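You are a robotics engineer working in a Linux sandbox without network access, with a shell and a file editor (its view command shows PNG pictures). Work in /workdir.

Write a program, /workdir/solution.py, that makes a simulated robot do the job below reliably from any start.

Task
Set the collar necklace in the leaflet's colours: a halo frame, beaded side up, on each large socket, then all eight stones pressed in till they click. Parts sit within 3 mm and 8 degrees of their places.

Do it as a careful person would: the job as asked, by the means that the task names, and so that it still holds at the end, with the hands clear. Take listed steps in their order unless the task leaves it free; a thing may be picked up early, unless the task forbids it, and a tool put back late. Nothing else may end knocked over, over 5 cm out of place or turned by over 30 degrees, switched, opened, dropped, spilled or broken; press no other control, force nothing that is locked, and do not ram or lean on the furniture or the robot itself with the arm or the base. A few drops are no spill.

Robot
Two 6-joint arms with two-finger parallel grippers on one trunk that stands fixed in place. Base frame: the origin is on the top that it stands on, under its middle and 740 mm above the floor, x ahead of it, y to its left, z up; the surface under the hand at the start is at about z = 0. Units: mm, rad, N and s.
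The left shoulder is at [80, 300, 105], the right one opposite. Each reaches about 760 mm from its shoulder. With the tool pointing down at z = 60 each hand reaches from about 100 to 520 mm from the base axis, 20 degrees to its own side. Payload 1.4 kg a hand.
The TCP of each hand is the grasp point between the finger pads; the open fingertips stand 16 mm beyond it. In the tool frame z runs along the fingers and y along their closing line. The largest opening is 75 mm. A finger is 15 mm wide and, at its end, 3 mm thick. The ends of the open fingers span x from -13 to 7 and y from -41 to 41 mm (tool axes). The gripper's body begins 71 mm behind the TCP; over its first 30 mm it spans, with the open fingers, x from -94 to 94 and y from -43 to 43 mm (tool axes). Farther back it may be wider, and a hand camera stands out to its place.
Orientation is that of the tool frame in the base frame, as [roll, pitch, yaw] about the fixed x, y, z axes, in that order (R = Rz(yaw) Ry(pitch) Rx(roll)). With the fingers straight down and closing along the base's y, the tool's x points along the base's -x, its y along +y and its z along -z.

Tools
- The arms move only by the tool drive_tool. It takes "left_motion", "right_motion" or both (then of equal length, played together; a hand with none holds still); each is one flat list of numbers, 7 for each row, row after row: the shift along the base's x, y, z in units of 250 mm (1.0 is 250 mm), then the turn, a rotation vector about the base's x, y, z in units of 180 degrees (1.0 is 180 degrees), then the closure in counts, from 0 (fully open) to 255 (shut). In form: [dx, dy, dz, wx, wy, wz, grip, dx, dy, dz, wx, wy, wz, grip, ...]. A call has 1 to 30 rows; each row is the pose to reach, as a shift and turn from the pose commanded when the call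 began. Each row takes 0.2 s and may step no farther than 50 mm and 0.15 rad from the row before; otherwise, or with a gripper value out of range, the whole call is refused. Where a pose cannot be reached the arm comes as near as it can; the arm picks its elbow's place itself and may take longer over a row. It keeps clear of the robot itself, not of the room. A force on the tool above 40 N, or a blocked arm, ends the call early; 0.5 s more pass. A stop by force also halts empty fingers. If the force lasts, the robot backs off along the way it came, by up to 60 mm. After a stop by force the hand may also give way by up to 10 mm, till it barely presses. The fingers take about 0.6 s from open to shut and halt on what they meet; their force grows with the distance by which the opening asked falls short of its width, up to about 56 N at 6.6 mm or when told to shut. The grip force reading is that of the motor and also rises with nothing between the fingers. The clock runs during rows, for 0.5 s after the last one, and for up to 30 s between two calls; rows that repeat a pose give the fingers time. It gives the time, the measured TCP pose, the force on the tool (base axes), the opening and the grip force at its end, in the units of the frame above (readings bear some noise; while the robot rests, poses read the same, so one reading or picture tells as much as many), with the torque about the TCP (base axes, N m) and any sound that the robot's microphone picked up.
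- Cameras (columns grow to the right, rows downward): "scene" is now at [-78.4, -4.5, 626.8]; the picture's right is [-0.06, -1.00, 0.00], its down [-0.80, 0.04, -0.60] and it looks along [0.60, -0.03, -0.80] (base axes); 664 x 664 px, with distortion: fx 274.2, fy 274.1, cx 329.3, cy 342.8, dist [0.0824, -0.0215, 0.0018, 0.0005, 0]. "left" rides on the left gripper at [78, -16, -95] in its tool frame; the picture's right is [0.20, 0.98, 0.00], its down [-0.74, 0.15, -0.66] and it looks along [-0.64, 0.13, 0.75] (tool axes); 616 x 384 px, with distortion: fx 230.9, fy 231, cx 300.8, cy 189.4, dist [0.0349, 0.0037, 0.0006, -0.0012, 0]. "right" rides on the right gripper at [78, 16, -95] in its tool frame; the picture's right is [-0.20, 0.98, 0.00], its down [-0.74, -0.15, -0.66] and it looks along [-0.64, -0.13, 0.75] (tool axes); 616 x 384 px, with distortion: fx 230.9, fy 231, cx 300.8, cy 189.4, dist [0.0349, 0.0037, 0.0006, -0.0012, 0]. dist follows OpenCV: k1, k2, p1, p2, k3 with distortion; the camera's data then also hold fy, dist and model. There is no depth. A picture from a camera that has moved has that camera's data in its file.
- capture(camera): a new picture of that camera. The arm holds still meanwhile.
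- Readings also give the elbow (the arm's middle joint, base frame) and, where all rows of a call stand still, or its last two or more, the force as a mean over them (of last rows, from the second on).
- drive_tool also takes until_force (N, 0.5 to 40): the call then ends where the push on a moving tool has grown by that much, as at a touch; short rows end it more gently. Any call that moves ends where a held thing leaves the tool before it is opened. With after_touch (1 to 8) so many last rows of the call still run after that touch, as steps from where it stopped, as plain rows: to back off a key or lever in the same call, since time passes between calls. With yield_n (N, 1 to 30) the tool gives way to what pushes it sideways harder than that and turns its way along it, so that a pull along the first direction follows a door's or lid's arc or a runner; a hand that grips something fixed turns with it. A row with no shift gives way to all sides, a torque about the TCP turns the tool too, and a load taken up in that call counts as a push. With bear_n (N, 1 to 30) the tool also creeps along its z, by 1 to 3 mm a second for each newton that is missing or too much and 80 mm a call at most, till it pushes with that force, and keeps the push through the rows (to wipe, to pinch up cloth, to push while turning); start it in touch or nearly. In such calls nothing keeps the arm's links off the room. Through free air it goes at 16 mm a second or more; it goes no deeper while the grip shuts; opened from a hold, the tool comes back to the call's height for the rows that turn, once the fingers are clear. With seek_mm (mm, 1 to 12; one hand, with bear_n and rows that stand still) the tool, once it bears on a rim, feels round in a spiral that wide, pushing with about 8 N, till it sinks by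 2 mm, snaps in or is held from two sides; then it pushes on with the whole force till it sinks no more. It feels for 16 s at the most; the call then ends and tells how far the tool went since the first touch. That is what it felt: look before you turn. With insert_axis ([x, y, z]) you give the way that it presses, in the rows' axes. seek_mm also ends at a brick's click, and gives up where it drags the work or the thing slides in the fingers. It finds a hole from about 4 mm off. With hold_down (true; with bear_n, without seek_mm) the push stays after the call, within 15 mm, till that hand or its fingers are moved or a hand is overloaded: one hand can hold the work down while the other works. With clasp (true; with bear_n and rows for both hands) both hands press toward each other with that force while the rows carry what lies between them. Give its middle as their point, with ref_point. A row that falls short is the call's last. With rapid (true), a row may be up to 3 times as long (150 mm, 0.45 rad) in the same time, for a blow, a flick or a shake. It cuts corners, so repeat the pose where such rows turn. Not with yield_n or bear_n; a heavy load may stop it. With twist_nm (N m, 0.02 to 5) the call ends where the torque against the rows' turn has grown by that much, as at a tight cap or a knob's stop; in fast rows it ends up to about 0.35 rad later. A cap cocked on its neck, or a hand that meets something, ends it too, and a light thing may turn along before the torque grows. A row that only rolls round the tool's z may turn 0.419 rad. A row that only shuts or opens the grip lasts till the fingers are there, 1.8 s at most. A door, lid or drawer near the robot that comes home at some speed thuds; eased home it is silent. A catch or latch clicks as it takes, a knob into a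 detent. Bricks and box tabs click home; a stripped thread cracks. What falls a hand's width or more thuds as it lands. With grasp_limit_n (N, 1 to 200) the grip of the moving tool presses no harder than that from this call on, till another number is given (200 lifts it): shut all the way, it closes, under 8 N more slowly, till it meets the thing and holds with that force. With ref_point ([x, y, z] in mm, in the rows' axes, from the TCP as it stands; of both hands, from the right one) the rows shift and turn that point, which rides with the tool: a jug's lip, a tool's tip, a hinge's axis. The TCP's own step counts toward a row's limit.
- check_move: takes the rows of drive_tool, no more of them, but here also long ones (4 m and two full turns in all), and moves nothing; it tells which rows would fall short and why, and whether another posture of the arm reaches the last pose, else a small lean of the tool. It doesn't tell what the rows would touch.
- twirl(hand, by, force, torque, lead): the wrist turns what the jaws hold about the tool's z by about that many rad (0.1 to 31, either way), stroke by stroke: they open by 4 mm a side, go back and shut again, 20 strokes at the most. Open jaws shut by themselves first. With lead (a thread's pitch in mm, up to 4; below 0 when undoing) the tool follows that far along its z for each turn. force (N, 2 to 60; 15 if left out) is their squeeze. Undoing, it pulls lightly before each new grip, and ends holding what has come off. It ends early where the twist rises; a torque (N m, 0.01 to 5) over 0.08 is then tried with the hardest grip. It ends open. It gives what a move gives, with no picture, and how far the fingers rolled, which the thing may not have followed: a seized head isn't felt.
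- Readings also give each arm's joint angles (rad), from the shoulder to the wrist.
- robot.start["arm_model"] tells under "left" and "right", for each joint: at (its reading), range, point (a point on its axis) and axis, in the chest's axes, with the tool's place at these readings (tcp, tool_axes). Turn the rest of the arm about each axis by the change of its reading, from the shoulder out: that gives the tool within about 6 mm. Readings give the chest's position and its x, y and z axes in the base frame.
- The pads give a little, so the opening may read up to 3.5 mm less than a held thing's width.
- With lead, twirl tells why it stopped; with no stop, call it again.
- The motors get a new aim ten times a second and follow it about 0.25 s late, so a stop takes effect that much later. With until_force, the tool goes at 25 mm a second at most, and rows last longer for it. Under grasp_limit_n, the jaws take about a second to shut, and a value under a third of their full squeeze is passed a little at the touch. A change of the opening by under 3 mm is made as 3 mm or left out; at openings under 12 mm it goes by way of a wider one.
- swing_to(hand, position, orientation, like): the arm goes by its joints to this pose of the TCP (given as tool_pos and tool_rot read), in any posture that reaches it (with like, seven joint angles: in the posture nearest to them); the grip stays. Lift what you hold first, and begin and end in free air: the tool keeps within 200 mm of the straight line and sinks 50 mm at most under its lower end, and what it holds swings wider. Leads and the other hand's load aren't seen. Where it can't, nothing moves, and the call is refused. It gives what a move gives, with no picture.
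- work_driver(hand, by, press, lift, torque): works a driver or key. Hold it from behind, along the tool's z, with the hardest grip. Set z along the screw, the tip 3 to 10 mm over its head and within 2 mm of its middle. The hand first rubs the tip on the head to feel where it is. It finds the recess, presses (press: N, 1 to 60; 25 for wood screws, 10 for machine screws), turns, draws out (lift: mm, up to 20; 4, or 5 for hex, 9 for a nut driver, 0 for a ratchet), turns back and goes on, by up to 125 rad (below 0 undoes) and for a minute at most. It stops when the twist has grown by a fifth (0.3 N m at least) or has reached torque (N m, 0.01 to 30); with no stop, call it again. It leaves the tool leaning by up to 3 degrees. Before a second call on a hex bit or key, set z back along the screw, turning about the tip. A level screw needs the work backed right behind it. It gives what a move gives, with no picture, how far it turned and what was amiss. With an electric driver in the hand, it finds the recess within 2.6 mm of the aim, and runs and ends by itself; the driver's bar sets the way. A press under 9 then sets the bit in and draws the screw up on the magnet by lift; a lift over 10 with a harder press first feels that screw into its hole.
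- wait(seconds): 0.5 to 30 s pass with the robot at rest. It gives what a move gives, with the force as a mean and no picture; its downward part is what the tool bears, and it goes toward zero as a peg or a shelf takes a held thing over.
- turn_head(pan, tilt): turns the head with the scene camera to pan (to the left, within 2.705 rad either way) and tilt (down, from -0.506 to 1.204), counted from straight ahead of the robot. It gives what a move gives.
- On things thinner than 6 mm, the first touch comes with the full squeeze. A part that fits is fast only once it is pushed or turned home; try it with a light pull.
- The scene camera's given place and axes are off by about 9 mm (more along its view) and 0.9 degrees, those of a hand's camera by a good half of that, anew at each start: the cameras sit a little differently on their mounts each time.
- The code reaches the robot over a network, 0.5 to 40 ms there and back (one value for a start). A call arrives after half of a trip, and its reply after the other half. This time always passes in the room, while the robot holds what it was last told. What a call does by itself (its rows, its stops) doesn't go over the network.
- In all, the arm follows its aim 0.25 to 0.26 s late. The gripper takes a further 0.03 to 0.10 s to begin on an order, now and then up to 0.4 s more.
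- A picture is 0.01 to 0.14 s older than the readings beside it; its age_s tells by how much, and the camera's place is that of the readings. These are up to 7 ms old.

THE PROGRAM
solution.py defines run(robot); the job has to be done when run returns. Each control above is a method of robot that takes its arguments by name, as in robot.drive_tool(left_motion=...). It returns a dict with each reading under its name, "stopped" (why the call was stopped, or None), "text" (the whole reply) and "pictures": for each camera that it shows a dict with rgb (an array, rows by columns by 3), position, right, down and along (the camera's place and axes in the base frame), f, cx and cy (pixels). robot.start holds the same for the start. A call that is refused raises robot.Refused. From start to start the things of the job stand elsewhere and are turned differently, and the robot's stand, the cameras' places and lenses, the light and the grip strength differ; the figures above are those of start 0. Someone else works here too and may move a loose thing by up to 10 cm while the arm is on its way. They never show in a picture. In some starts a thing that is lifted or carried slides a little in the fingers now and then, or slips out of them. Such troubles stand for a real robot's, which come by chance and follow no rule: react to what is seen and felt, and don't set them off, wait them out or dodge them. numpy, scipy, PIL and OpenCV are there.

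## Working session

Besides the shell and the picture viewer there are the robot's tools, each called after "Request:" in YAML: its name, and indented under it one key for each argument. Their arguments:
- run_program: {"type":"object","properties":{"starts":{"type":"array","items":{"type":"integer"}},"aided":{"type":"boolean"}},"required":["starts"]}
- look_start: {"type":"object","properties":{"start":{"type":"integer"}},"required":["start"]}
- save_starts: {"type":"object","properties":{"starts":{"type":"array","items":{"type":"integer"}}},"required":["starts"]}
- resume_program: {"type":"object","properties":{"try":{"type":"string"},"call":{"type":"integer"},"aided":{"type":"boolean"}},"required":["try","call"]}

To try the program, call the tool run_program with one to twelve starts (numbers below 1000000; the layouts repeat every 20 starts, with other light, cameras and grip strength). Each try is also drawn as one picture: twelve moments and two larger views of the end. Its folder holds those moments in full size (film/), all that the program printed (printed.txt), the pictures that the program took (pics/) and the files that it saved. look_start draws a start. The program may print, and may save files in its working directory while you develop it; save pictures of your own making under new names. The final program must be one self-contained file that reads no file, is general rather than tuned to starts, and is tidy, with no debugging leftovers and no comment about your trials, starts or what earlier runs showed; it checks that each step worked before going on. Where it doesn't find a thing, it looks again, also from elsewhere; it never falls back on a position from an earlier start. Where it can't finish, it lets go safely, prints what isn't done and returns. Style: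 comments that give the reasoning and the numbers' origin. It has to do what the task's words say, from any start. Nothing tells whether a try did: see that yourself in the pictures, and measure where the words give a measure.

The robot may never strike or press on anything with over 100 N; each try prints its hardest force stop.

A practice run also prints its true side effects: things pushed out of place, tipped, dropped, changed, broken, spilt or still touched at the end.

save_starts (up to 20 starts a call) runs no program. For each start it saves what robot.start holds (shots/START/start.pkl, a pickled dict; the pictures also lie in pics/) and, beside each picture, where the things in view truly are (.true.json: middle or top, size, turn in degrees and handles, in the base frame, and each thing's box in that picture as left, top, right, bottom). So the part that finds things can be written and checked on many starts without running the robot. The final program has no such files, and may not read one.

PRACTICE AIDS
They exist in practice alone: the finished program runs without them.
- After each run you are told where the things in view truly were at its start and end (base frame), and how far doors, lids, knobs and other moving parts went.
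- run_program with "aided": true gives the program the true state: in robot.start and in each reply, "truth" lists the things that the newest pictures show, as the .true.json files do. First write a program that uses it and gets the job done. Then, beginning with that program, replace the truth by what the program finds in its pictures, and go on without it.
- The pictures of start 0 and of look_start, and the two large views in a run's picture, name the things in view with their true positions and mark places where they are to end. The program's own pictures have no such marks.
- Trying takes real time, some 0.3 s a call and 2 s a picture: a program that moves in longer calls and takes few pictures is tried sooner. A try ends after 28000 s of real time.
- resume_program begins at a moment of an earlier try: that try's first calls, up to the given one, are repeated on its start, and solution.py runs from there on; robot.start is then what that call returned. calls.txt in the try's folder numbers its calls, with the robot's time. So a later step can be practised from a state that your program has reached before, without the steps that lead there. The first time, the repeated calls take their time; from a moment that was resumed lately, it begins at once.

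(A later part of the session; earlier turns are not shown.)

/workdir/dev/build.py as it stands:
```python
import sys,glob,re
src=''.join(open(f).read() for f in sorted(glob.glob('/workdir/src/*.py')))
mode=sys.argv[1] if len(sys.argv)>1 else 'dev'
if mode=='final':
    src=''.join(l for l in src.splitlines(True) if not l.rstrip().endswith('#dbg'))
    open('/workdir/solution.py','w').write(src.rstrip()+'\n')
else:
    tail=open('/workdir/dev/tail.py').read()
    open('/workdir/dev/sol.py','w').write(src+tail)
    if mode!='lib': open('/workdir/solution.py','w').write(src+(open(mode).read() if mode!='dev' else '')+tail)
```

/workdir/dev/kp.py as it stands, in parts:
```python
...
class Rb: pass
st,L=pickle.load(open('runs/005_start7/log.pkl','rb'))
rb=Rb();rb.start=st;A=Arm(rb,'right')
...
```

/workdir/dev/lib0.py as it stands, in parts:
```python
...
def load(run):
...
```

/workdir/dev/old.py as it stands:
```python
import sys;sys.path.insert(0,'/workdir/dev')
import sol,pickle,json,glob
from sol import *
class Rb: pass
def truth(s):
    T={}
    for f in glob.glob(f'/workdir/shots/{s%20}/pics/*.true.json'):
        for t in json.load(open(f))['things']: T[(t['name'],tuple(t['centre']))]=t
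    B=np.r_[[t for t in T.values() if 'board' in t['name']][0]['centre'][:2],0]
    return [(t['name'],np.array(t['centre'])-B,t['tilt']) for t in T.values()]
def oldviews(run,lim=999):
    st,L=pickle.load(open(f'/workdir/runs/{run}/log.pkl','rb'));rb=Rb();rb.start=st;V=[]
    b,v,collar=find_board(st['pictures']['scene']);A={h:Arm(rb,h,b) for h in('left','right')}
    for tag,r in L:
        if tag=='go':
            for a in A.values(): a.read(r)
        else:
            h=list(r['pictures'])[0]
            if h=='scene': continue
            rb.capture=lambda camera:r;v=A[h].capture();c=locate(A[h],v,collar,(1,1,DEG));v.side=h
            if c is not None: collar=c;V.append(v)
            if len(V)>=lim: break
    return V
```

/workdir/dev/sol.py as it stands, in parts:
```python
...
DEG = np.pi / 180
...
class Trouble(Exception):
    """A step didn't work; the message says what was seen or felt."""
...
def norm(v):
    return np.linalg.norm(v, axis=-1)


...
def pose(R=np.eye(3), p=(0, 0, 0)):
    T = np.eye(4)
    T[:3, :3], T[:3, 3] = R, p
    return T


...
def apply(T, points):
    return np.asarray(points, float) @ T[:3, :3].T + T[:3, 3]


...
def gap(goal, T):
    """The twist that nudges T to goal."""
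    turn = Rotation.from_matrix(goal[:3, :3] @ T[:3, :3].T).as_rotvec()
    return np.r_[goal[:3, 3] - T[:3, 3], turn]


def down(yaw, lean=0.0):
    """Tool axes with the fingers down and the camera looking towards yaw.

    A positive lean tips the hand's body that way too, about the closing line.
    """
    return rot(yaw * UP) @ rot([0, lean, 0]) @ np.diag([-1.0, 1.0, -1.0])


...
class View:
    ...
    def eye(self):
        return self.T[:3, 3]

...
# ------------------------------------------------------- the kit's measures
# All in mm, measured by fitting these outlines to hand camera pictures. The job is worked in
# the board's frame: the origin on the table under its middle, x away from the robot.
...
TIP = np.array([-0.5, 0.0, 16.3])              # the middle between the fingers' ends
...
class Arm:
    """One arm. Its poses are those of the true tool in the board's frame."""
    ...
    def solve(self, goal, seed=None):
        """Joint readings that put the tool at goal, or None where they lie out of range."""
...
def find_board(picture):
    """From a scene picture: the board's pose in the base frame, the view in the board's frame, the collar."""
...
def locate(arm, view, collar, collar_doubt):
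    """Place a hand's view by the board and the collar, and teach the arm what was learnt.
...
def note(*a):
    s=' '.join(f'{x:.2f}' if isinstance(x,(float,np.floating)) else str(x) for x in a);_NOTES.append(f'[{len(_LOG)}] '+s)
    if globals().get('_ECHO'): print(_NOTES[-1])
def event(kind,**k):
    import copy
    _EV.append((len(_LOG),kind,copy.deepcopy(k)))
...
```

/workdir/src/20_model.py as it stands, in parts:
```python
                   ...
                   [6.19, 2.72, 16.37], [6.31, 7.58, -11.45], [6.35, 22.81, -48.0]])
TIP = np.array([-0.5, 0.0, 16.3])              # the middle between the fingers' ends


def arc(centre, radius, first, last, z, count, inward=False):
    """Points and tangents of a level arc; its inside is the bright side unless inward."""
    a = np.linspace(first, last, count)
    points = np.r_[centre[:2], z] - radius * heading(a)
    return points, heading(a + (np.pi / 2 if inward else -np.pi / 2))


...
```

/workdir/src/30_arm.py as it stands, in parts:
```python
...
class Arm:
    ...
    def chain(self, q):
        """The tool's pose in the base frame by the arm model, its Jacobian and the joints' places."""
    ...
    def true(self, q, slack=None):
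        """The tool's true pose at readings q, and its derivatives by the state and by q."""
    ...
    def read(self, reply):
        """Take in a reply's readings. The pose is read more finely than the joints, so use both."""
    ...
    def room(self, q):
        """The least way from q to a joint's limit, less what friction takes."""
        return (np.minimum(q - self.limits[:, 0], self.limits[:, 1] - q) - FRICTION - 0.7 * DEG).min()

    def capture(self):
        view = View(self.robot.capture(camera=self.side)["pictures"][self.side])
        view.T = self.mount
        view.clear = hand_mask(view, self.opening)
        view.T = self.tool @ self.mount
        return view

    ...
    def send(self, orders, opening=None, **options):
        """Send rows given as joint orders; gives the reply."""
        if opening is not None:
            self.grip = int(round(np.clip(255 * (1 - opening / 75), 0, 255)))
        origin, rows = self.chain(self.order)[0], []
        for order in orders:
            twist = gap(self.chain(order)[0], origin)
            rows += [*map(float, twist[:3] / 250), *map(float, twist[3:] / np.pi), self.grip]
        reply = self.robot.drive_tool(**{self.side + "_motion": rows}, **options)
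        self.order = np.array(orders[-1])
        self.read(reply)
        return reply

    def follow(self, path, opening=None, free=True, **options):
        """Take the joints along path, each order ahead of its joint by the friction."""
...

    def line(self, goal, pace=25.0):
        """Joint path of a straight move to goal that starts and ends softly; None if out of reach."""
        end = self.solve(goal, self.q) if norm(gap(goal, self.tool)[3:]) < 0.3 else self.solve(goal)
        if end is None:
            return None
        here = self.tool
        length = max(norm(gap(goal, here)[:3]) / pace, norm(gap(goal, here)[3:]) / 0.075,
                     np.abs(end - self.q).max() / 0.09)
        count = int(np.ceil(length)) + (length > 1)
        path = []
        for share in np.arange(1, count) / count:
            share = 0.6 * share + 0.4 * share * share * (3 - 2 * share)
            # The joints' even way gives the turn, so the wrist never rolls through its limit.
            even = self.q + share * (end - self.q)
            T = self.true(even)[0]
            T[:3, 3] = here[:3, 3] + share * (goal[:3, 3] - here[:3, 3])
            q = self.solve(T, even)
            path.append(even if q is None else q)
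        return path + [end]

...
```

View /tmp/a.png

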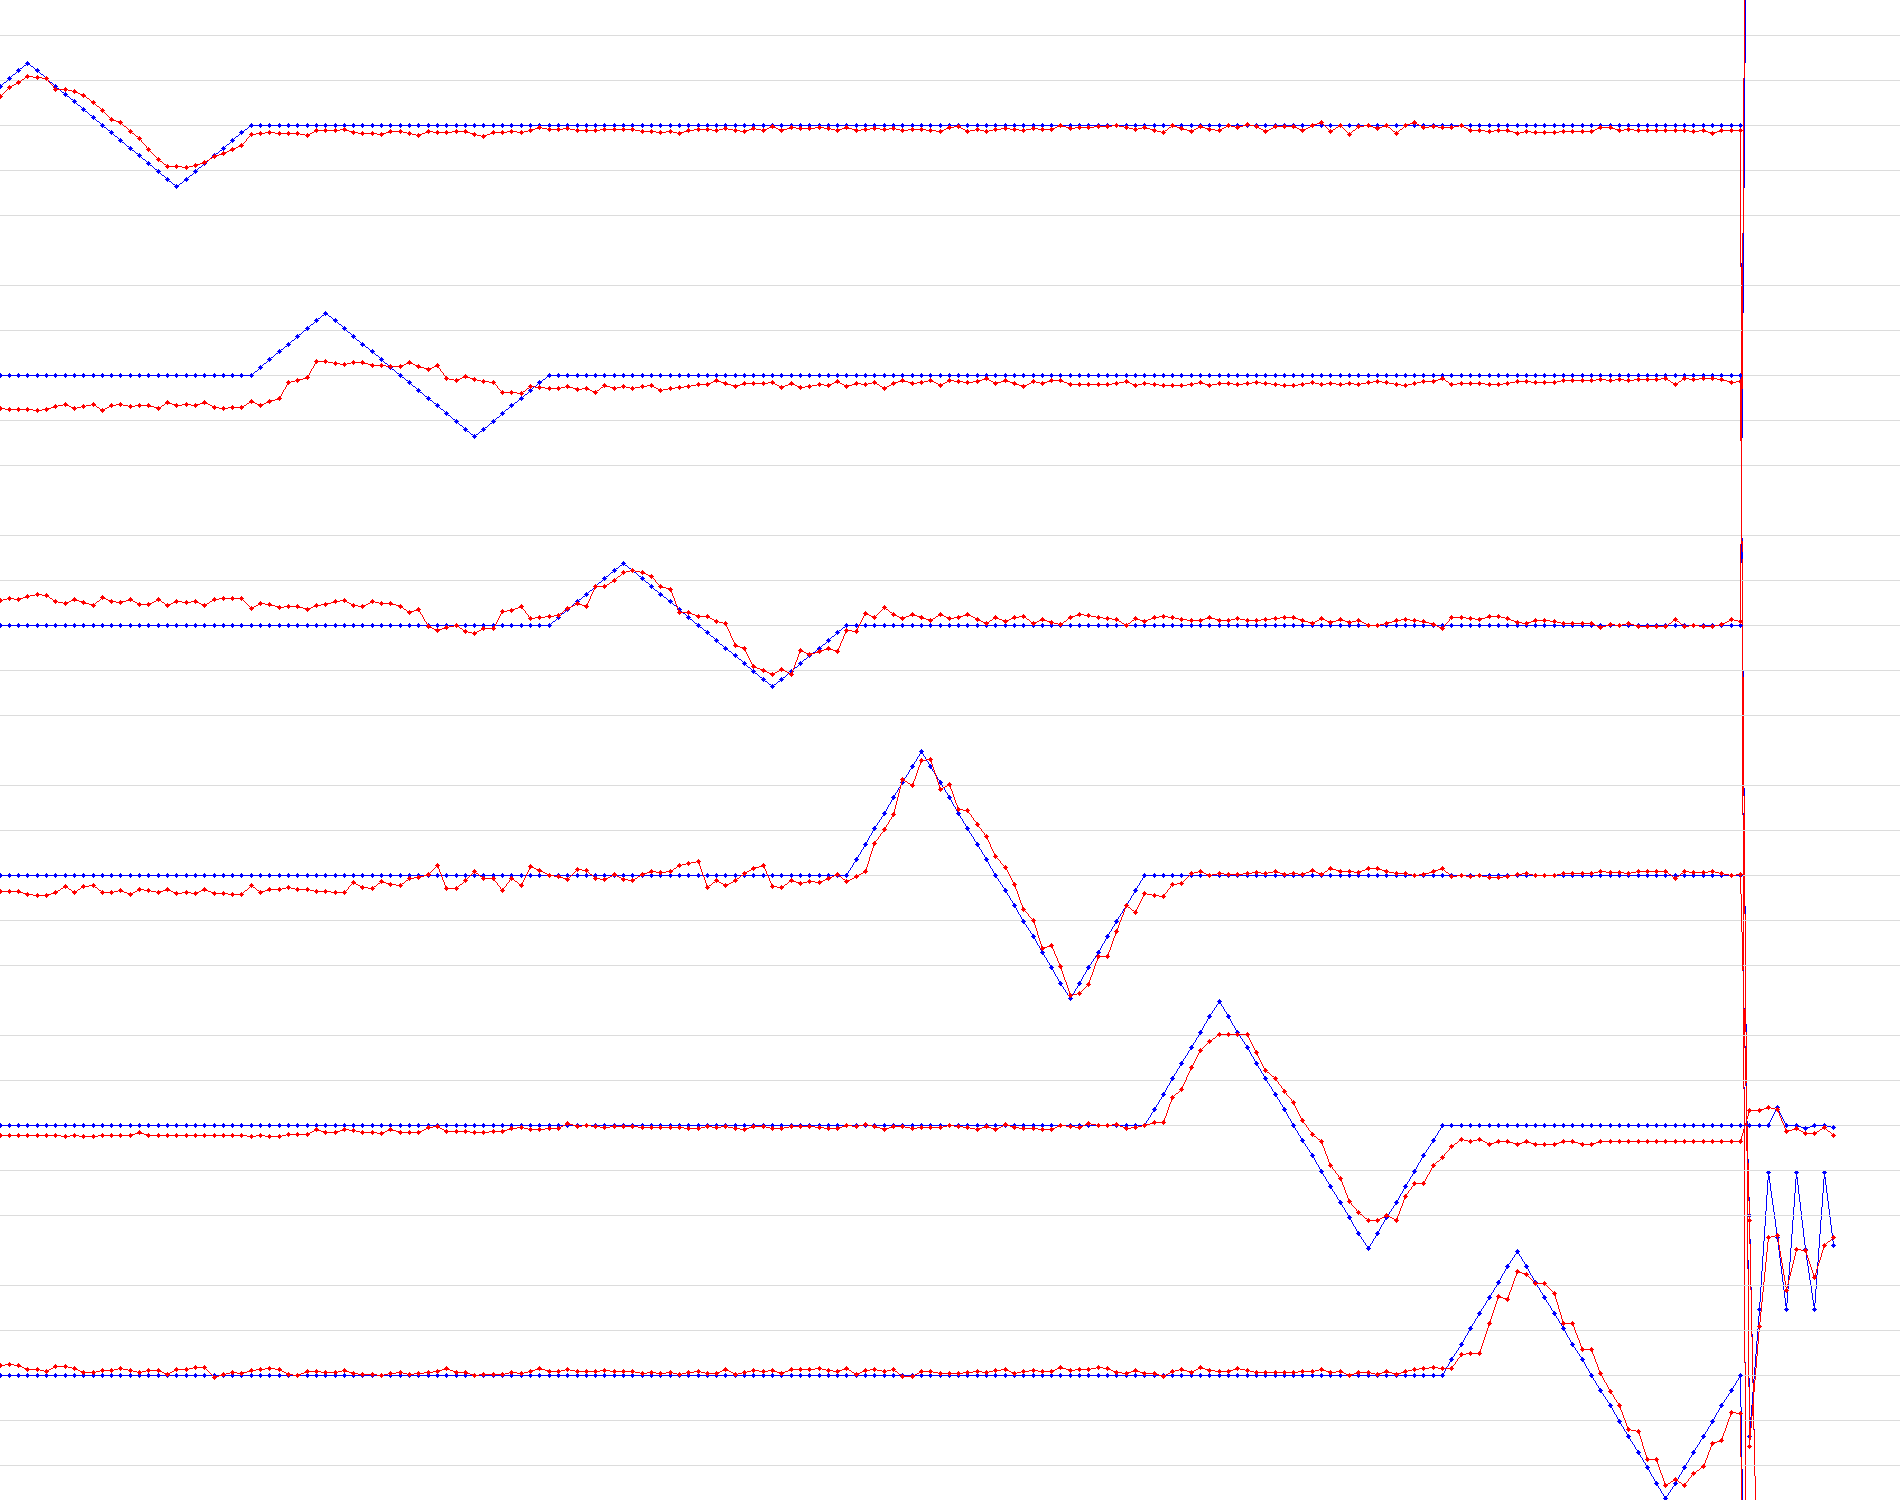

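```bash
cd /workdir; cat > dev/pic.py <<'E'
# pic.py run mode idx...   mode: full | tip ; index = number of calls done (nearest capture at or before)
import sys,pickle,cv2,numpy as np,glob
run=glob.glob(f'/workdir/runs/{sys.argv[1]}*')[0];st,L=pickle.load(open(run+'/log.pkl','rb'));mode=sys.argv[2];o=[]
for a in sys.argv[3:]:
    i=int(a)
    while i>0 and L[i-1][0]!='capture': i-=1
    h,P=list(L[i-1][2]['pictures'].items())[0];im=cv2.imdecode(P['rgb'],1)[...,::-1]
    if h!='scene': im=im[::-1,::-1]
    else: im=cv2.resize(im[200:584,24:640],(616,384))
    if mode=='tip': im=cv2.resize(im[140:290,240:390],(300,300),interpolation=cv2.INTER_CUBIC)
    im=np.ascontiguousarray(im);cv2.putText(im,f'{i} {h}',(3,14),0,.5,(0,255,255),1);o.append(im)
n=min(len(o),5 if mode=='tip' else 3 if len(o)>4 else 2)
while len(o)%n: o.append(o[0]*0)
cv2.imwrite('/tmp/a.png',np.vstack([np.hstack(o[i:i+n]) for i in range(0,len(o),n)]))
E
python3 dev/pic.py 007 tip 15 17 44 53 56 58 102 113 69 77; cp /tmp/a.png /tmp/b.png; python3 dev/pic.py 008 tip 17 25 27 29 42 50 140 150 156 160; python3 -c "
import cv2,numpy as np
cv2.imwrite('/tmp/a.png',np.vstack([cv2.imread('/tmp/a.png'),cv2.imread('/tmp/b.png')]))"
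```

```text
(no output)
```

View /tmp/a.png

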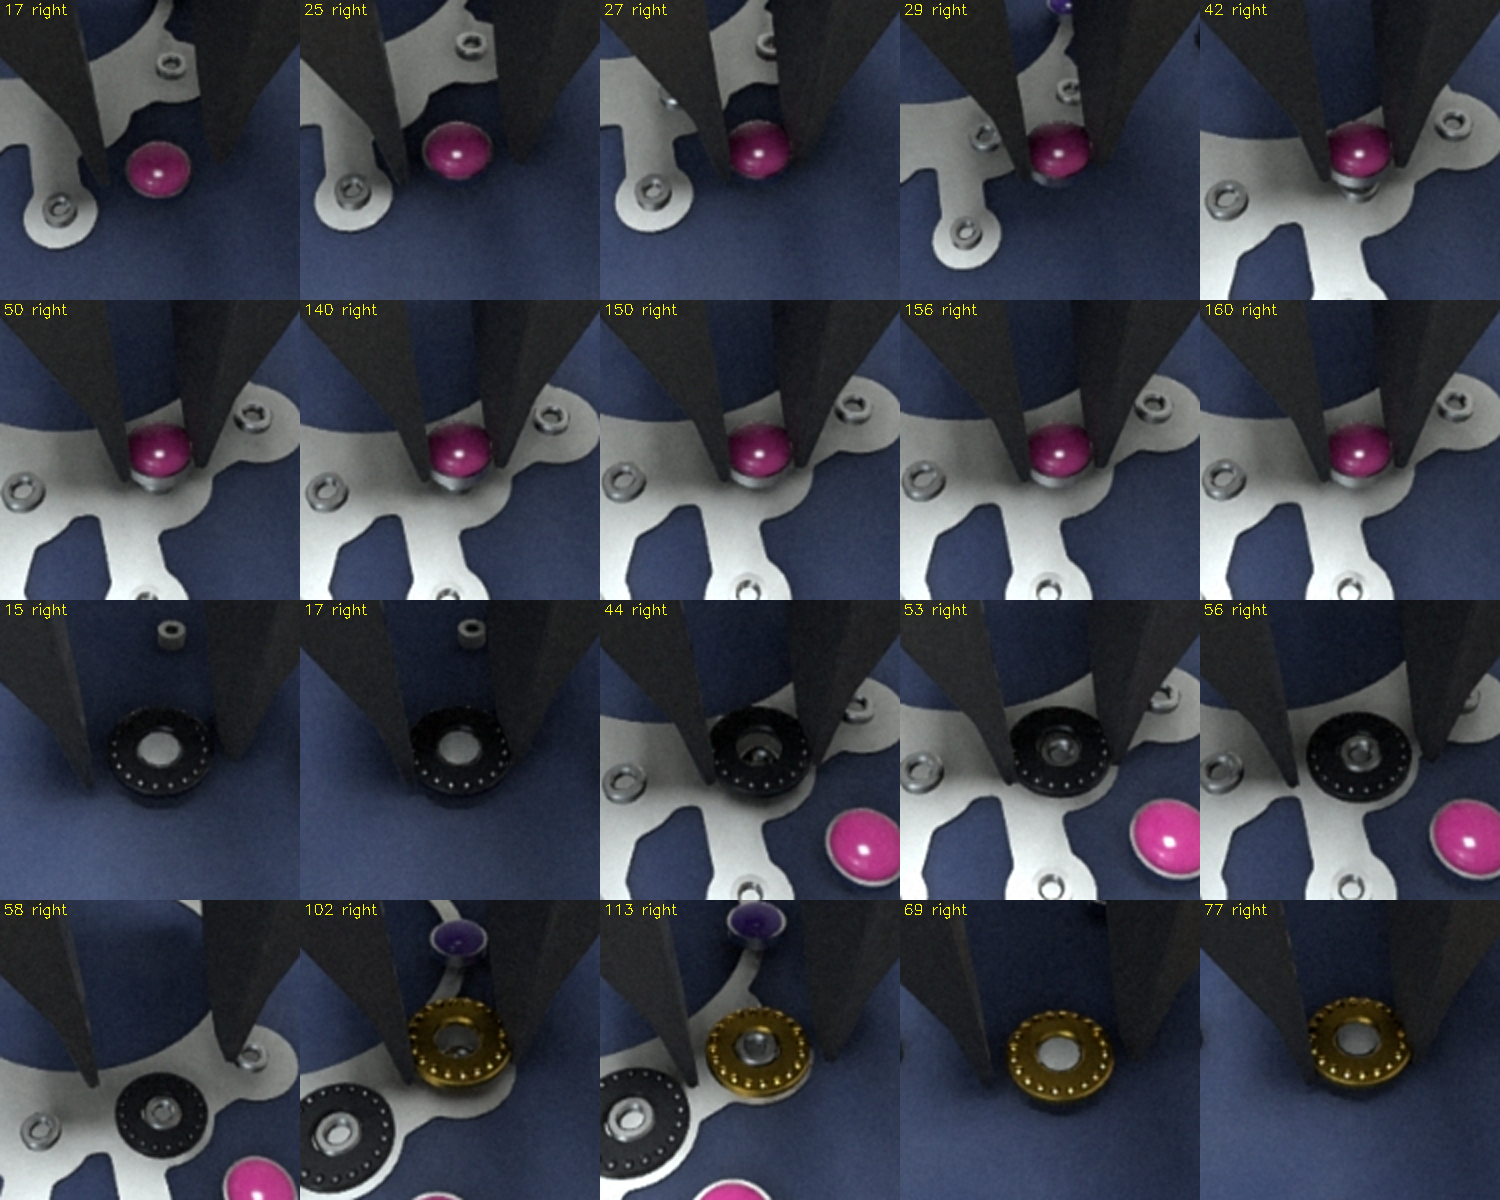

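```bash
cd /workdir; python3 dev/build.py lib; cat > /tmp/t.py <<'E'
import sys;sys.path.insert(0,'/workdir/dev')
from old import *
rb=Rb();rb.start=pickle.load(open('shots/7/start.pkl','rb'));a=Arm(rb,'right',np.eye(4));a.limits[3]=[-9,9]
def q(r,z,yaw,lean):
    R=down(yaw*DEG,lean*DEG);return a.solve(pose(R,np.array([60+r,-300,z])-R@TIP))
print('wrist pitch (limit 88) by radius');rs=list(range(60,661,50));print(' '*16,rs)
for z,yaw,lean in ((12,0,0),(35,0,0),(60,0,0),(90,0,0),(35,45,0),(12,90,0),(35,90,0),(35,0,-10),(35,0,-20),(90,0,-20),(12,0,20),(12,0,35),(12,90,35),(12,90,-35)):
    print((z,yaw,lean),[None if (s:=q(r,z,yaw,lean)) is None else int(s[3]/DEG) for r in rs])
E
python3 /tmp/t.py
```

```text
wrist pitch (limit 88) by radius
                 [60, 110, 160, 210, 260, 310, 360, 410, 460, 510, 560, 610, 660]
(12, 0, 0) [66, 58, 53, 52, 53, 57, 62, 70, 86, None, None, None, None]
(35, 0, 0) [72, 64, 59, 58, 59, 62, 67, 75, None, None, None, None, None]
(60, 0, 0) [78, 70, 66, 64, 64, 67, 72, 80, None, None, None, None, None]
(90, 0, 0) [84, 77, 73, 71, 71, 74, 79, 89, None, None, None, None, None]
(35, 45, 0) [73, 65, 60, 58, 58, 61, 65, 72, 86, None, None, None, None]
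(12, 90, 0) [73, 63, 56, 53, 52, 54, 57, 63, 71, None, None, None, None]
(35, 90, 0) [78, 69, 62, 59, 58, 59, 62, 68, 77, None, None, None, None]
(35, 0, -10) [73, 62, 54, 50, 49, 50, 53, 58, 66, None, None, None, None]
(35, 0, -20) [76, 61, 50, 43, 39, 38, 39, 42, 48, 57, None, None, None]
(90, 0, -20) [83, 71, 62, 56, 52, 51, 51, 54, 60, 72, None, None, None]
(12, 0, 20) [66, 65, 66, 69, 74, 81, 92, None, None, None, None, None, None]
(12, 0, 35) [69, 71, 76, 82, 89, 100, None, None, None, None, None, None, None]
(12, 90, 35) [66, 63, 60, 59, 59, 61, 64, 70, 80, None, None, None, None]
(12, 90, -35) [None, None, None, 62, 61, 62, 64, 70, 78, None, None, None, None]
```

```bash
cd /workdir; python3 - <<'E'
s=open('src/30_arm.py').read()
a=s.index("    def line(")
s=s[:a]+'''    def line(self, first, last, pace):
        """Joint path that takes the fingertips straight from first to last, softly at both ends."""
        here, goal = self.true(first)[0], self.true(last)[0]
        start, end = apply(here, TIP), apply(goal, TIP)
        length = max(norm(end - start) / pace, norm(gap(goal, here)[3:]) / 0.08, np.abs(last - first).max() / 0.09)
        count = int(np.ceil(length)) + (length > 1)
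        path = []
        for share in np.arange(1, count) / count:
            share = 0.6 * share + 0.4 * share * share * (3 - 2 * share)
            # The joints' even way gives the turn, so the wrist never rolls through its limit.
            even = first + share * (last - first)
            T, tip = self.true(even)[0], start + share * (end - start)
            q = self.solve(placed(T[:3, :3], tip), even)
            if q is None:
                # Round the arm's own foot: keep to the joints' way, but at the line's height.
                q = self.solve(placed(T[:3, :3], np.r_[apply(T, TIP)[:2], tip[2]]), even)
            path.append(even if q is None else q)
        return path + [last]

    def move(self, *goals, opening=None, pace=25.0):
        """Go through the poses in straight lines, at pace mm a row."""
        path = [self.q]
        for goal in goals:
            near = norm(gap(goal, self.true(path[-1])[0])[3:]) < 0.3
            end = self.solve(goal, path[-1] if near else None)
            if end is None:
                raise Trouble(f"the {self.side} hand can't reach {np.round(apply(goal, TIP))}")
            path += self.line(path[-1], end, pace)
        for piece in np.array_split(path[1:], len(path) // 27 + 1):
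            stopped = self.follow(piece, opening)["stopped"]
            if stopped:
                raise Trouble(f"the {self.side} hand was stopped: {stopped}")

'''
s=s.replace('''        origin, rows = self.chain(self.order)[0], []
        for order in orders:
            twist = gap(self.chain(order)[0], origin)
            rows += [*map(float, twist[:3] / 250), *map(float, twist[3:] / np.pi), self.grip]
''','''        origin, last, rows = self.chain(self.order)[0], self.order, []
        for order in orders:
            # A row may span 50 mm and 0.15 rad; a longer one is cut up.
            stride = gap(self.chain(order)[0], self.chain(last)[0])
            count = int(max(norm(stride[:3]) / 46, norm(stride[3:]) / 0.14)) + 1
            for between in np.linspace(last, order, count + 1)[1:]:
                twist = gap(self.chain(between)[0], origin)
                rows += [*map(float, twist[:3] / 250), *map(float, twist[3:] / np.pi), self.grip]
            last = order
''')
open('src/30_arm.py','w').write(s)
s=open('src/20_model.py').read()
s=s.replace("TIP = np.array([-0.5, 0.0, 16.3]) ","TIP = np.array([-0.5, 0.0, 16.9]) ")
s=s.replace('''def arc(''','''def placed(R, where, point=TIP):
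    """The pose with axes R that has its point at where."""
    return pose(R, np.asarray(where, float) - R @ point)


def arc(''',1)
open('src/20_model.py','w').write(s)
E
cat > dev/exp3.py <<'E'

class X:
    def __init__(s,robot):
        s.r=robot;s.board,s.scene,s.collar=find_board(robot.start['pictures']['scene']);s.arms={h:Arm(robot,h,s.board) for h in('left','right')};s.cur=None
    def look(s,a,tag=''):
        v=a.capture();c=locate(a,v,s.collar,(1,1,DEG))
        if c is not None: s.collar=c
        event('view',tag=tag,T=v.T,side=a.side,mount=a.mount,opening=a.opening,collar=s.collar,placed=v.placed)
        return v
    def park(s,a):
        sg=np.sign(a.foot[1]);a.move(placed(down(.2*sg,-25*DEG),a.foot+[170,35*sg,125]),opening=0,pace=35)
    def best(s,a,p,yaw,leans=(0,-10,-20,-30)):
        o=[(abs(d)/60+abs(l)/12,d,l) for d in range(-90,91,15) for l in leans]
        for c,d,l in sorted(o):
            T=placed(down(yaw+d*DEG,l*DEG),p);q=a.solve(T)
            eye=apply(s.board@T,(85,0,-95))
            if q is not None and a.room(q)>5*DEG and q[2]<2.3 and eye[0]>(95 if abs(eye[1])<110 else 20) and norm(eye[:2]-a.pivots[0][:2])>110: return c,T
        return 99,None
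def run(robot):
    x=X(robot);A=list(x.arms.values())
    for a in A: x.park(a)
    r=robot.capture(camera='scene')
    spots=[((-130,y,65),0) for y in(-190,0,190)]+[((40,y,65),0) for y in(-190,0,190)]+[((xx,y,55),-np.sign(y)*1.1) for xx in(-210,-60,90) for y in(-270,-90,90,270)]
    main=min(A,key=lambda a:norm(a.foot))
    for a in A:
        sg=np.sign(a.foot[1]);mine=[(p,yaw) for p,yaw in spots if min(A,key=lambda b:norm(b.foot[:2]-p[:2])) is a]
        for p,yaw in [((-40,90*sg,65),-.7*sg),((-50,40*sg,55),-.2*sg)]+mine:
            c,T=x.best(a,np.array(p,float),yaw);note(a.side,p,c)
            if T is None: continue
            a.move(T,pace=35);x.look(a,'survey')
        if a is main:
            for p,l in (((70,-130,60),-25),((70,-10,50),-25),((100,-130,45),-20)):
                c,T=x.best(a,np.array(p,float),0,(l,l-10))
                if T is not None: a.move(T,opening=75);x.look(a,'leaflet')
        x.park(a)
E
python3 dev/build.py dev/exp3.py
```

```text
(no output)
```

Request:
run_program:
  starts: [110,115,116,117,118,119]

```text
start 110: the program ran to its end; ended at 89 s after 48 calls; force stops 0; side effects: none; picture: runs/009_start110/film.png
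truly, at the start (base frame, mm): gold halo frame middle [337.0, 33.0, 17.0], turned -90.0 degrees; black halo frame middle [337.0, 89.0, 17.0], turned -90.0 degrees; gold halo frame middle [337.0, -293.0, 17.0], turned -90.0 degrees; black halo frame middle [337.0, -237.0, 17.0], turned -90.0 degrees; gold halo frame middle [281.0, 89.0, 17.0], turned -90.0 degrees; teal snap stone middle [444.0, -59.0, 15.0], turned 40.0 degrees; pink snap stone middle [325.0, -102.0, 15.0], turned -31.0 degrees; purple snap stone middle [400.0, -58.0, 15.0], turned 57.0 degrees; pink snap stone middle [174.0, -109.0, 19.0], turned 69.0 degrees; teal snap stone middle [257.0, -31.0, 15.0], turned -136.0 degrees; white mini snap middle [182.0, 135.0, 13.0], turned -87.0 degrees; red mini snap middle [258.0, -319.0, 14.0], turned 78.0 degrees; white mini snap middle [289.0, -156.0, 14.0], turned -150.0 degrees; necklace project board middle [317.0, -102.0, 9.0], turned -90.0 degrees; collar necklace middle [313.0, -102.0, 11.0], turned -90.0 degrees; necklace leaflet middle [587.0, -102.0, 133.0], turned -90.0 degrees
truly, at the end (base frame, mm): gold halo frame middle [337.0, 33.0, 17.0], turned -90.0 degrees; black halo frame middle [337.0, 89.0, 17.0], turned -90.0 degrees; gold halo frame middle [337.0, -293.0, 17.0], turned -90.0 degrees; black halo frame middle [337.0, -237.0, 17.0], turned -90.0 degrees; gold halo frame middle [281.0, 89.0, 17.0], turned -90.0 degrees; teal snap stone middle [444.0, -59.0, 15.0], turned 40.0 degrees; pink snap stone middle [325.0, -102.0, 15.0], turned -31.0 degrees; purple snap stone middle [400.0, -58.0, 15.0], turned 57.0 degrees; pink snap stone middle [174.0, -109.0, 19.0], turned 69.0 degrees; teal snap stone middle [257.0, -31.0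, 15.0], turned -136.0 degrees; white mini snap middle [182.0, 135.0, 13.0], turned -87.0 degrees; red mini snap middle [258.0, -319.0, 14.0], turned 78.0 degrees; white mini snap middle [289.0, -156.0, 14.0], turned -150.0 degrees; collar necklace middle [313.0, -102.0, 11.0], turned -90.0 degrees; necklace project board middle [317.0, -102.0, 9.0], turned -90.0 degrees; necklace leaflet middle [587.0, -102.0, 133.0], turned -90.0 degrees
calls 48 real s 46 cpu 3

start 115: the program ran to its end; ended at 81 s after 51 calls; force stops 0; side effects: none; picture: runs/009_start115/film.png
truly, at the start (base frame, mm): gold halo frame middle [387.0, 83.0, 17.0], turned -90.0 degrees; black halo frame middle [387.0, 139.0, 17.0], turned -90.0 degrees; gold halo frame middle [387.0, -243.0, 17.0], turned -90.0 degrees; black halo frame middle [387.0, -187.0, 17.0], turned -90.0 degrees; gold halo frame middle [331.0, 139.0, 17.0], turned -90.0 degrees; teal snap stone middle [345.0, 1.0, 17.0], turned 5.0 degrees; pink snap stone middle [393.0, -17.0, 15.0], turned 7.0 degrees; purple snap stone middle [387.0, -136.0, 15.0], turned 169.0 degrees; pink snap stone middle [192.0, -3.0, 7.0], turned -157.0 degrees; teal snap stone middle [321.0, 235.0, 7.0], turned 27.0 degrees; white mini snap middle [297.0, -122.0, 14.0], turned -67.0 degrees; red mini snap middle [151.0, -143.0, 6.0], turned 65.0 degrees; white mini snap middle [430.0, -113.0, 14.0], turned -116.0 degrees; necklace project board middle [367.0, -52.0, 9.0], turned -90.0 degrees; collar necklace middle [363.0, -52.0, 11.0], turned -90.0 degrees; necklace leaflet middle [637.0, -52.0, 133.0], turned -90.0 degrees
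truly, at the end (base frame, mm): gold halo frame middle [387.0, 83.0, 17.0], turned -90.0 degrees; black halo frame middle [387.0, 139.0, 17.0], turned -90.0 degrees; gold halo frame middle [387.0, -243.0, 17.0], turned -90.0 degrees; black halo frame middle [387.0, -187.0, 17.0], turned -90.0 degrees; gold halo frame middle [331.0, 139.0, 17.0], turned -90.0 degrees; teal snap stone middle [345.0, 1.0, 17.0], turned 5.0 degrees; pink snap stone middle [393.0, -17.0, 15.0], turned 7.0 degrees; purple snap stone middle [387.0, -136.0, 15.0], turned 169.0 degrees; pink snap stone middle [192.0, -3.0, 7.0], turned -157.0 degrees; teal snap stone middle [321.0, 235.0, 7.0], turned 27.0 degrees; white mini snap middle [297.0, -122.0, 14.0], turned -67.0 degrees; red mini snap middle [151.0, -143.0, 6.0], turned 65.0 degrees; white mini snap middle [430.0, -113.0, 14.0], turned -116.0 degrees; collar necklace middle [363.0, -52.0, 11.0], turned -90.0 degrees; necklace project board middle [367.0, -52.0, 9.0], turned -90.0 degrees
calls 51 real s 46 cpu 3

start 116: the program ran to its end; ended at 98 s after 53 calls; force stops 0; side effects: none; picture: runs/009_start116/film.png
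truly, at the start (base frame, mm): gold halo frame middle [387.0, -17.0, 17.0], turned -90.0 degrees; black halo frame middle [387.0, 39.0, 17.0], turned -90.0 degrees; gold halo frame middle [387.0, -343.0, 17.0], turned -90.0 degrees; black halo frame middle [387.0, -287.0, 17.0], turned -90.0 degrees; gold halo frame middle [331.0, 39.0, 17.0], turned -90.0 degrees; teal snap stone middle [476.0, -286.0, 15.0], turned -8.0 degrees; pink snap stone middle [444.0, -22.0, 15.0], turned -151.0 degrees; purple snap stone middle [427.0, -236.0, 15.0], turned -18.0 degrees; pink snap stone middle [274.0, -37.0, 15.0], turned 178.0 degrees; teal snap stone middle [211.0, -244.0, 7.0], turned -71.0 degrees; white mini snap middle [260.0, -117.0, 14.0], turned -112.0 degrees; red mini snap middle [305.0, -31.0, 14.0], turned -115.0 degrees; white mini snap middle [495.0, -117.0, 14.0], turned -63.0 degrees; necklace project board middle [367.0, -152.0, 9.0], turned -90.0 degrees; collar necklace middle [363.0, -152.0, 11.0], turned -90.0 degrees; necklace leaflet middle [637.0, -152.0, 133.0], turned -90.0 degrees
truly, at the end (base frame, mm): gold halo frame middle [387.0, -17.0, 17.0], turned -90.0 degrees; black halo frame middle [387.0, 39.0, 17.0], turned -90.0 degrees; gold halo frame middle [387.0, -343.0, 17.0], turned -90.0 degrees; black halo frame middle [387.0, -287.0, 17.0], turned -90.0 degrees; gold halo frame middle [331.0, 39.0, 17.0], turned -90.0 degrees; teal snap stone middle [476.0, -286.0, 15.0], turned -8.0 degrees; pink snap stone middle [444.0, -22.0, 15.0], turned -151.0 degrees; purple snap stone middle [427.0, -236.0, 15.0], turned -18.0 degrees; pink snap stone middle [274.0, -37.0, 15.0], turned 178.0 degrees; teal snap stone middle [211.0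, -244.0, 7.0], turned -71.0 degrees; white mini snap middle [260.0, -117.0, 14.0], turned -112.0 degrees; red mini snap middle [305.0, -31.0, 14.0], turned -115.0 degrees; white mini snap middle [495.0, -117.0, 14.0], turned -63.0 degrees; collar necklace middle [363.0, -152.0, 11.0], turned -90.0 degrees; necklace project board middle [367.0, -152.0, 9.0], turned -90.0 degrees; necklace leaflet middle [637.0, -152.0, 133.0], turned -90.0 degrees
calls 53 real s 52 cpu 3

start 117: the program ran to its end; ended at 100 s after 52 calls; force stops 0; side effects: none; picture: runs/009_start117/film.png
truly, at the start (base frame, mm): gold halo frame middle [287.0, 33.0, 17.0], turned -90.0 degrees; black halo frame middle [287.0, 89.0, 17.0], turned -90.0 degrees; gold halo frame middle [287.0, -293.0, 17.0], turned -90.0 degrees; black halo frame middle [287.0, -237.0, 17.0], turned -90.0 degrees; gold halo frame middle [231.0, 89.0, 17.0], turned -90.0 degrees; teal snap stone middle [337.0, -302.0, 15.0], turned 149.0 degrees; pink snap stone middle [269.0, -22.0, 15.0], turned 65.0 degrees; purple snap stone middle [410.0, -64.0, 19.0], turned 59.0 degrees; pink snap stone middle [131.0, -101.0, 15.0], turned -96.0 degrees; teal snap stone middle [197.0, -130.0, 17.0], turned 40.0 degrees; white mini snap middle [217.0, -83.0, 15.0], turned 120.0 degrees; red mini snap middle [114.0, -207.0, 5.0], turned 65.0 degrees; white mini snap middle [291.0, -149.0, 14.0], turned 31.0 degrees; necklace leaflet middle [537.0, -102.0, 133.0], turned -90.0 degrees; necklace project board middle [267.0, -102.0, 9.0], turned -90.0 degrees; collar necklace middle [263.0, -102.0, 11.0], turned -90.0 degrees
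truly, at the end (base frame, mm): gold halo frame middle [287.0, 33.0, 17.0], turned -90.0 degrees; black halo frame middle [287.0, 89.0, 17.0], turned -90.0 degrees; gold halo frame middle [287.0, -293.0, 17.0], turned -90.0 degrees; black halo frame middle [287.0, -237.0, 17.0], turned -90.0 degrees; gold halo frame middle [231.0, 89.0, 17.0], turned -90.0 degrees; teal snap stone middle [337.0, -302.0, 15.0], turned 149.0 degrees; pink snap stone middle [269.0, -22.0, 15.0], turned 65.0 degrees; purple snap stone middle [410.0, -64.0, 19.0], turned 59.0 degrees; pink snap stone middle [131.0, -101.0, 15.0], turned -96.0 degrees; teal snap stone middle [197.0, -130.0, 17.0], turned 40.0 degrees; white mini snap middle [217.0, -83.0, 15.0], turned 120.0 degrees; red mini snap middle [114.0, -207.0, 5.0], turned 65.0 degrees; white mini snap middle [291.0, -149.0, 14.0], turned 31.0 degrees; collar necklace middle [263.0, -102.0, 11.0], turned -90.0 degrees; necklace project board middle [267.0, -102.0, 9.0], turned -90.0 degrees; necklace leaflet middle [537.0, -102.0, 133.0], turned -90.0 degrees
calls 52 real s 49 cpu 3

start 118: the program ran to its end; ended at 81 s after 51 calls; force stops 0; side effects: none; picture: runs/009_start118/film.png
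truly, at the start (base frame, mm): gold halo frame middle [387.0, 83.0, 17.0], turned -90.0 degrees; black halo frame middle [387.0, 139.0, 17.0], turned -90.0 degrees; gold halo frame middle [387.0, -243.0, 17.0], turned -90.0 degrees; black halo frame middle [387.0, -187.0, 17.0], turned -90.0 degrees; gold halo frame middle [331.0, 139.0, 17.0], turned -90.0 degrees; teal snap stone middle [428.0, -98.0, 16.0], turned -177.0 degrees; pink snap stone middle [473.0, -125.0, 15.0], turned -71.0 degrees; purple snap stone middle [392.0, -1.0, 15.0], turned 125.0 degrees; pink snap stone middle [216.0, 157.0, 9.0], turned 88.0 degrees; teal snap stone middle [307.0, -18.0, 17.0], turned 168.0 degrees; white mini snap middle [318.0, 230.0, 6.0], turned -168.0 degrees; red mini snap middle [162.0, -237.0, 6.0], turned 30.0 degrees; white mini snap middle [451.0, -4.0, 14.0], turned -29.0 degrees; necklace project board middle [367.0, -52.0, 9.0], turned -90.0 degrees; collar necklace middle [363.0, -52.0, 11.0], turned -90.0 degrees; necklace leaflet middle [637.0, -52.0, 133.0], turned -90.0 degrees
truly, at the end (base frame, mm): gold halo frame middle [387.0, 83.0, 17.0], turned -90.0 degrees; black halo frame middle [387.0, 139.0, 17.0], turned -90.0 degrees; gold halo frame middle [387.0, -243.0, 17.0], turned -90.0 degrees; black halo frame middle [387.0, -187.0, 17.0], turned -90.0 degrees; gold halo frame middle [331.0, 139.0, 17.0], turned -90.0 degrees; teal snap stone middle [428.0, -98.0, 16.0], turned -177.0 degrees; pink snap stone middle [473.0, -125.0, 15.0], turned -71.0 degrees; purple snap stone middle [392.0, -1.0, 15.0], turned 125.0 degrees; pink snap stone middle [216.0, 157.0, 9.0], turned 88.0 degrees; teal snap stone middle [307.0, -18.0, 17.0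], turned 168.0 degrees; white mini snap middle [318.0, 230.0, 6.0], turned -168.0 degrees; red mini snap middle [162.0, -237.0, 6.0], turned 30.0 degrees; white mini snap middle [451.0, -4.0, 14.0], turned -29.0 degrees; collar necklace middle [363.0, -52.0, 11.0], turned -90.0 degrees; necklace project board middle [367.0, -52.0, 9.0], turned -90.0 degrees
calls 51 real s 44 cpu 3

start 119: the program ran to its end; ended at 86 s after 52 calls; force stops 0; side effects: none; picture: runs/009_start119/film.png
truly, at the start (base frame, mm): gold halo frame middle [387.0, 83.0, 17.0], turned -90.0 degrees; black halo frame middle [387.0, 139.0, 17.0], turned -90.0 degrees; gold halo frame middle [387.0, -243.0, 17.0], turned -90.0 degrees; black halo frame middle [387.0, -187.0, 17.0], turned -90.0 degrees; gold halo frame middle [331.0, 139.0, 17.0], turned -90.0 degrees; teal snap stone middle [476.0, -256.0, 15.0], turned -116.0 degrees; pink snap stone middle [501.0, -108.0, 17.0], turned 45.0 degrees; purple snap stone middle [368.0, -90.0, 15.0], turned 83.0 degrees; pink snap stone middle [310.0, -86.0, 17.0], turned 39.0 degrees; teal snap stone middle [238.0, 235.0, 7.0], turned 149.0 degrees; white mini snap middle [68.0, 100.0, 6.0], turned 152.0 degrees; red mini snap middle [208.0, -201.0, 6.0], turned 95.0 degrees; white mini snap middle [450.0, -15.0, 16.0], turned -173.0 degrees; necklace project board middle [367.0, -52.0, 9.0], turned -90.0 degrees; collar necklace middle [363.0, -52.0, 11.0], turned -90.0 degrees; necklace leaflet middle [637.0, -52.0, 133.0], turned -90.0 degrees
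truly, at the end (base frame, mm): gold halo frame middle [387.0, 83.0, 17.0], turned -90.0 degrees; black halo frame middle [387.0, 139.0, 17.0], turned -90.0 degrees; gold halo frame middle [387.0, -243.0, 17.0], turned -90.0 degrees; black halo frame middle [387.0, -187.0, 17.0], turned -90.0 degrees; gold halo frame middle [331.0, 139.0, 17.0], turned -90.0 degrees; teal snap stone middle [476.0, -256.0, 15.0], turned -116.0 degrees; pink snap stone middle [501.0, -108.0, 17.0], turned 45.0 degrees; purple snap stone middle [368.0, -90.0, 15.0], turned 83.0 degrees; pink snap stone middle [310.0, -86.0, 17.0], turned 39.0 degrees; teal snap stone middle [238.0, 235.0, 7.0], turned 149.0 degrees; white mini snap middle [68.0, 100.0, 6.0], turned 152.0 degrees; red mini snap middle [208.0, -201.0, 6.0], turned 95.0 degrees; white mini snap middle [450.0, -15.0, 16.0], turned -173.0 degrees; collar necklace middle [363.0, -52.0, 11.0], turned -90.0 degrees; necklace project board middle [367.0, -52.0, 9.0], turned -90.0 degrees
calls 52 real s 46 cpu 3
```

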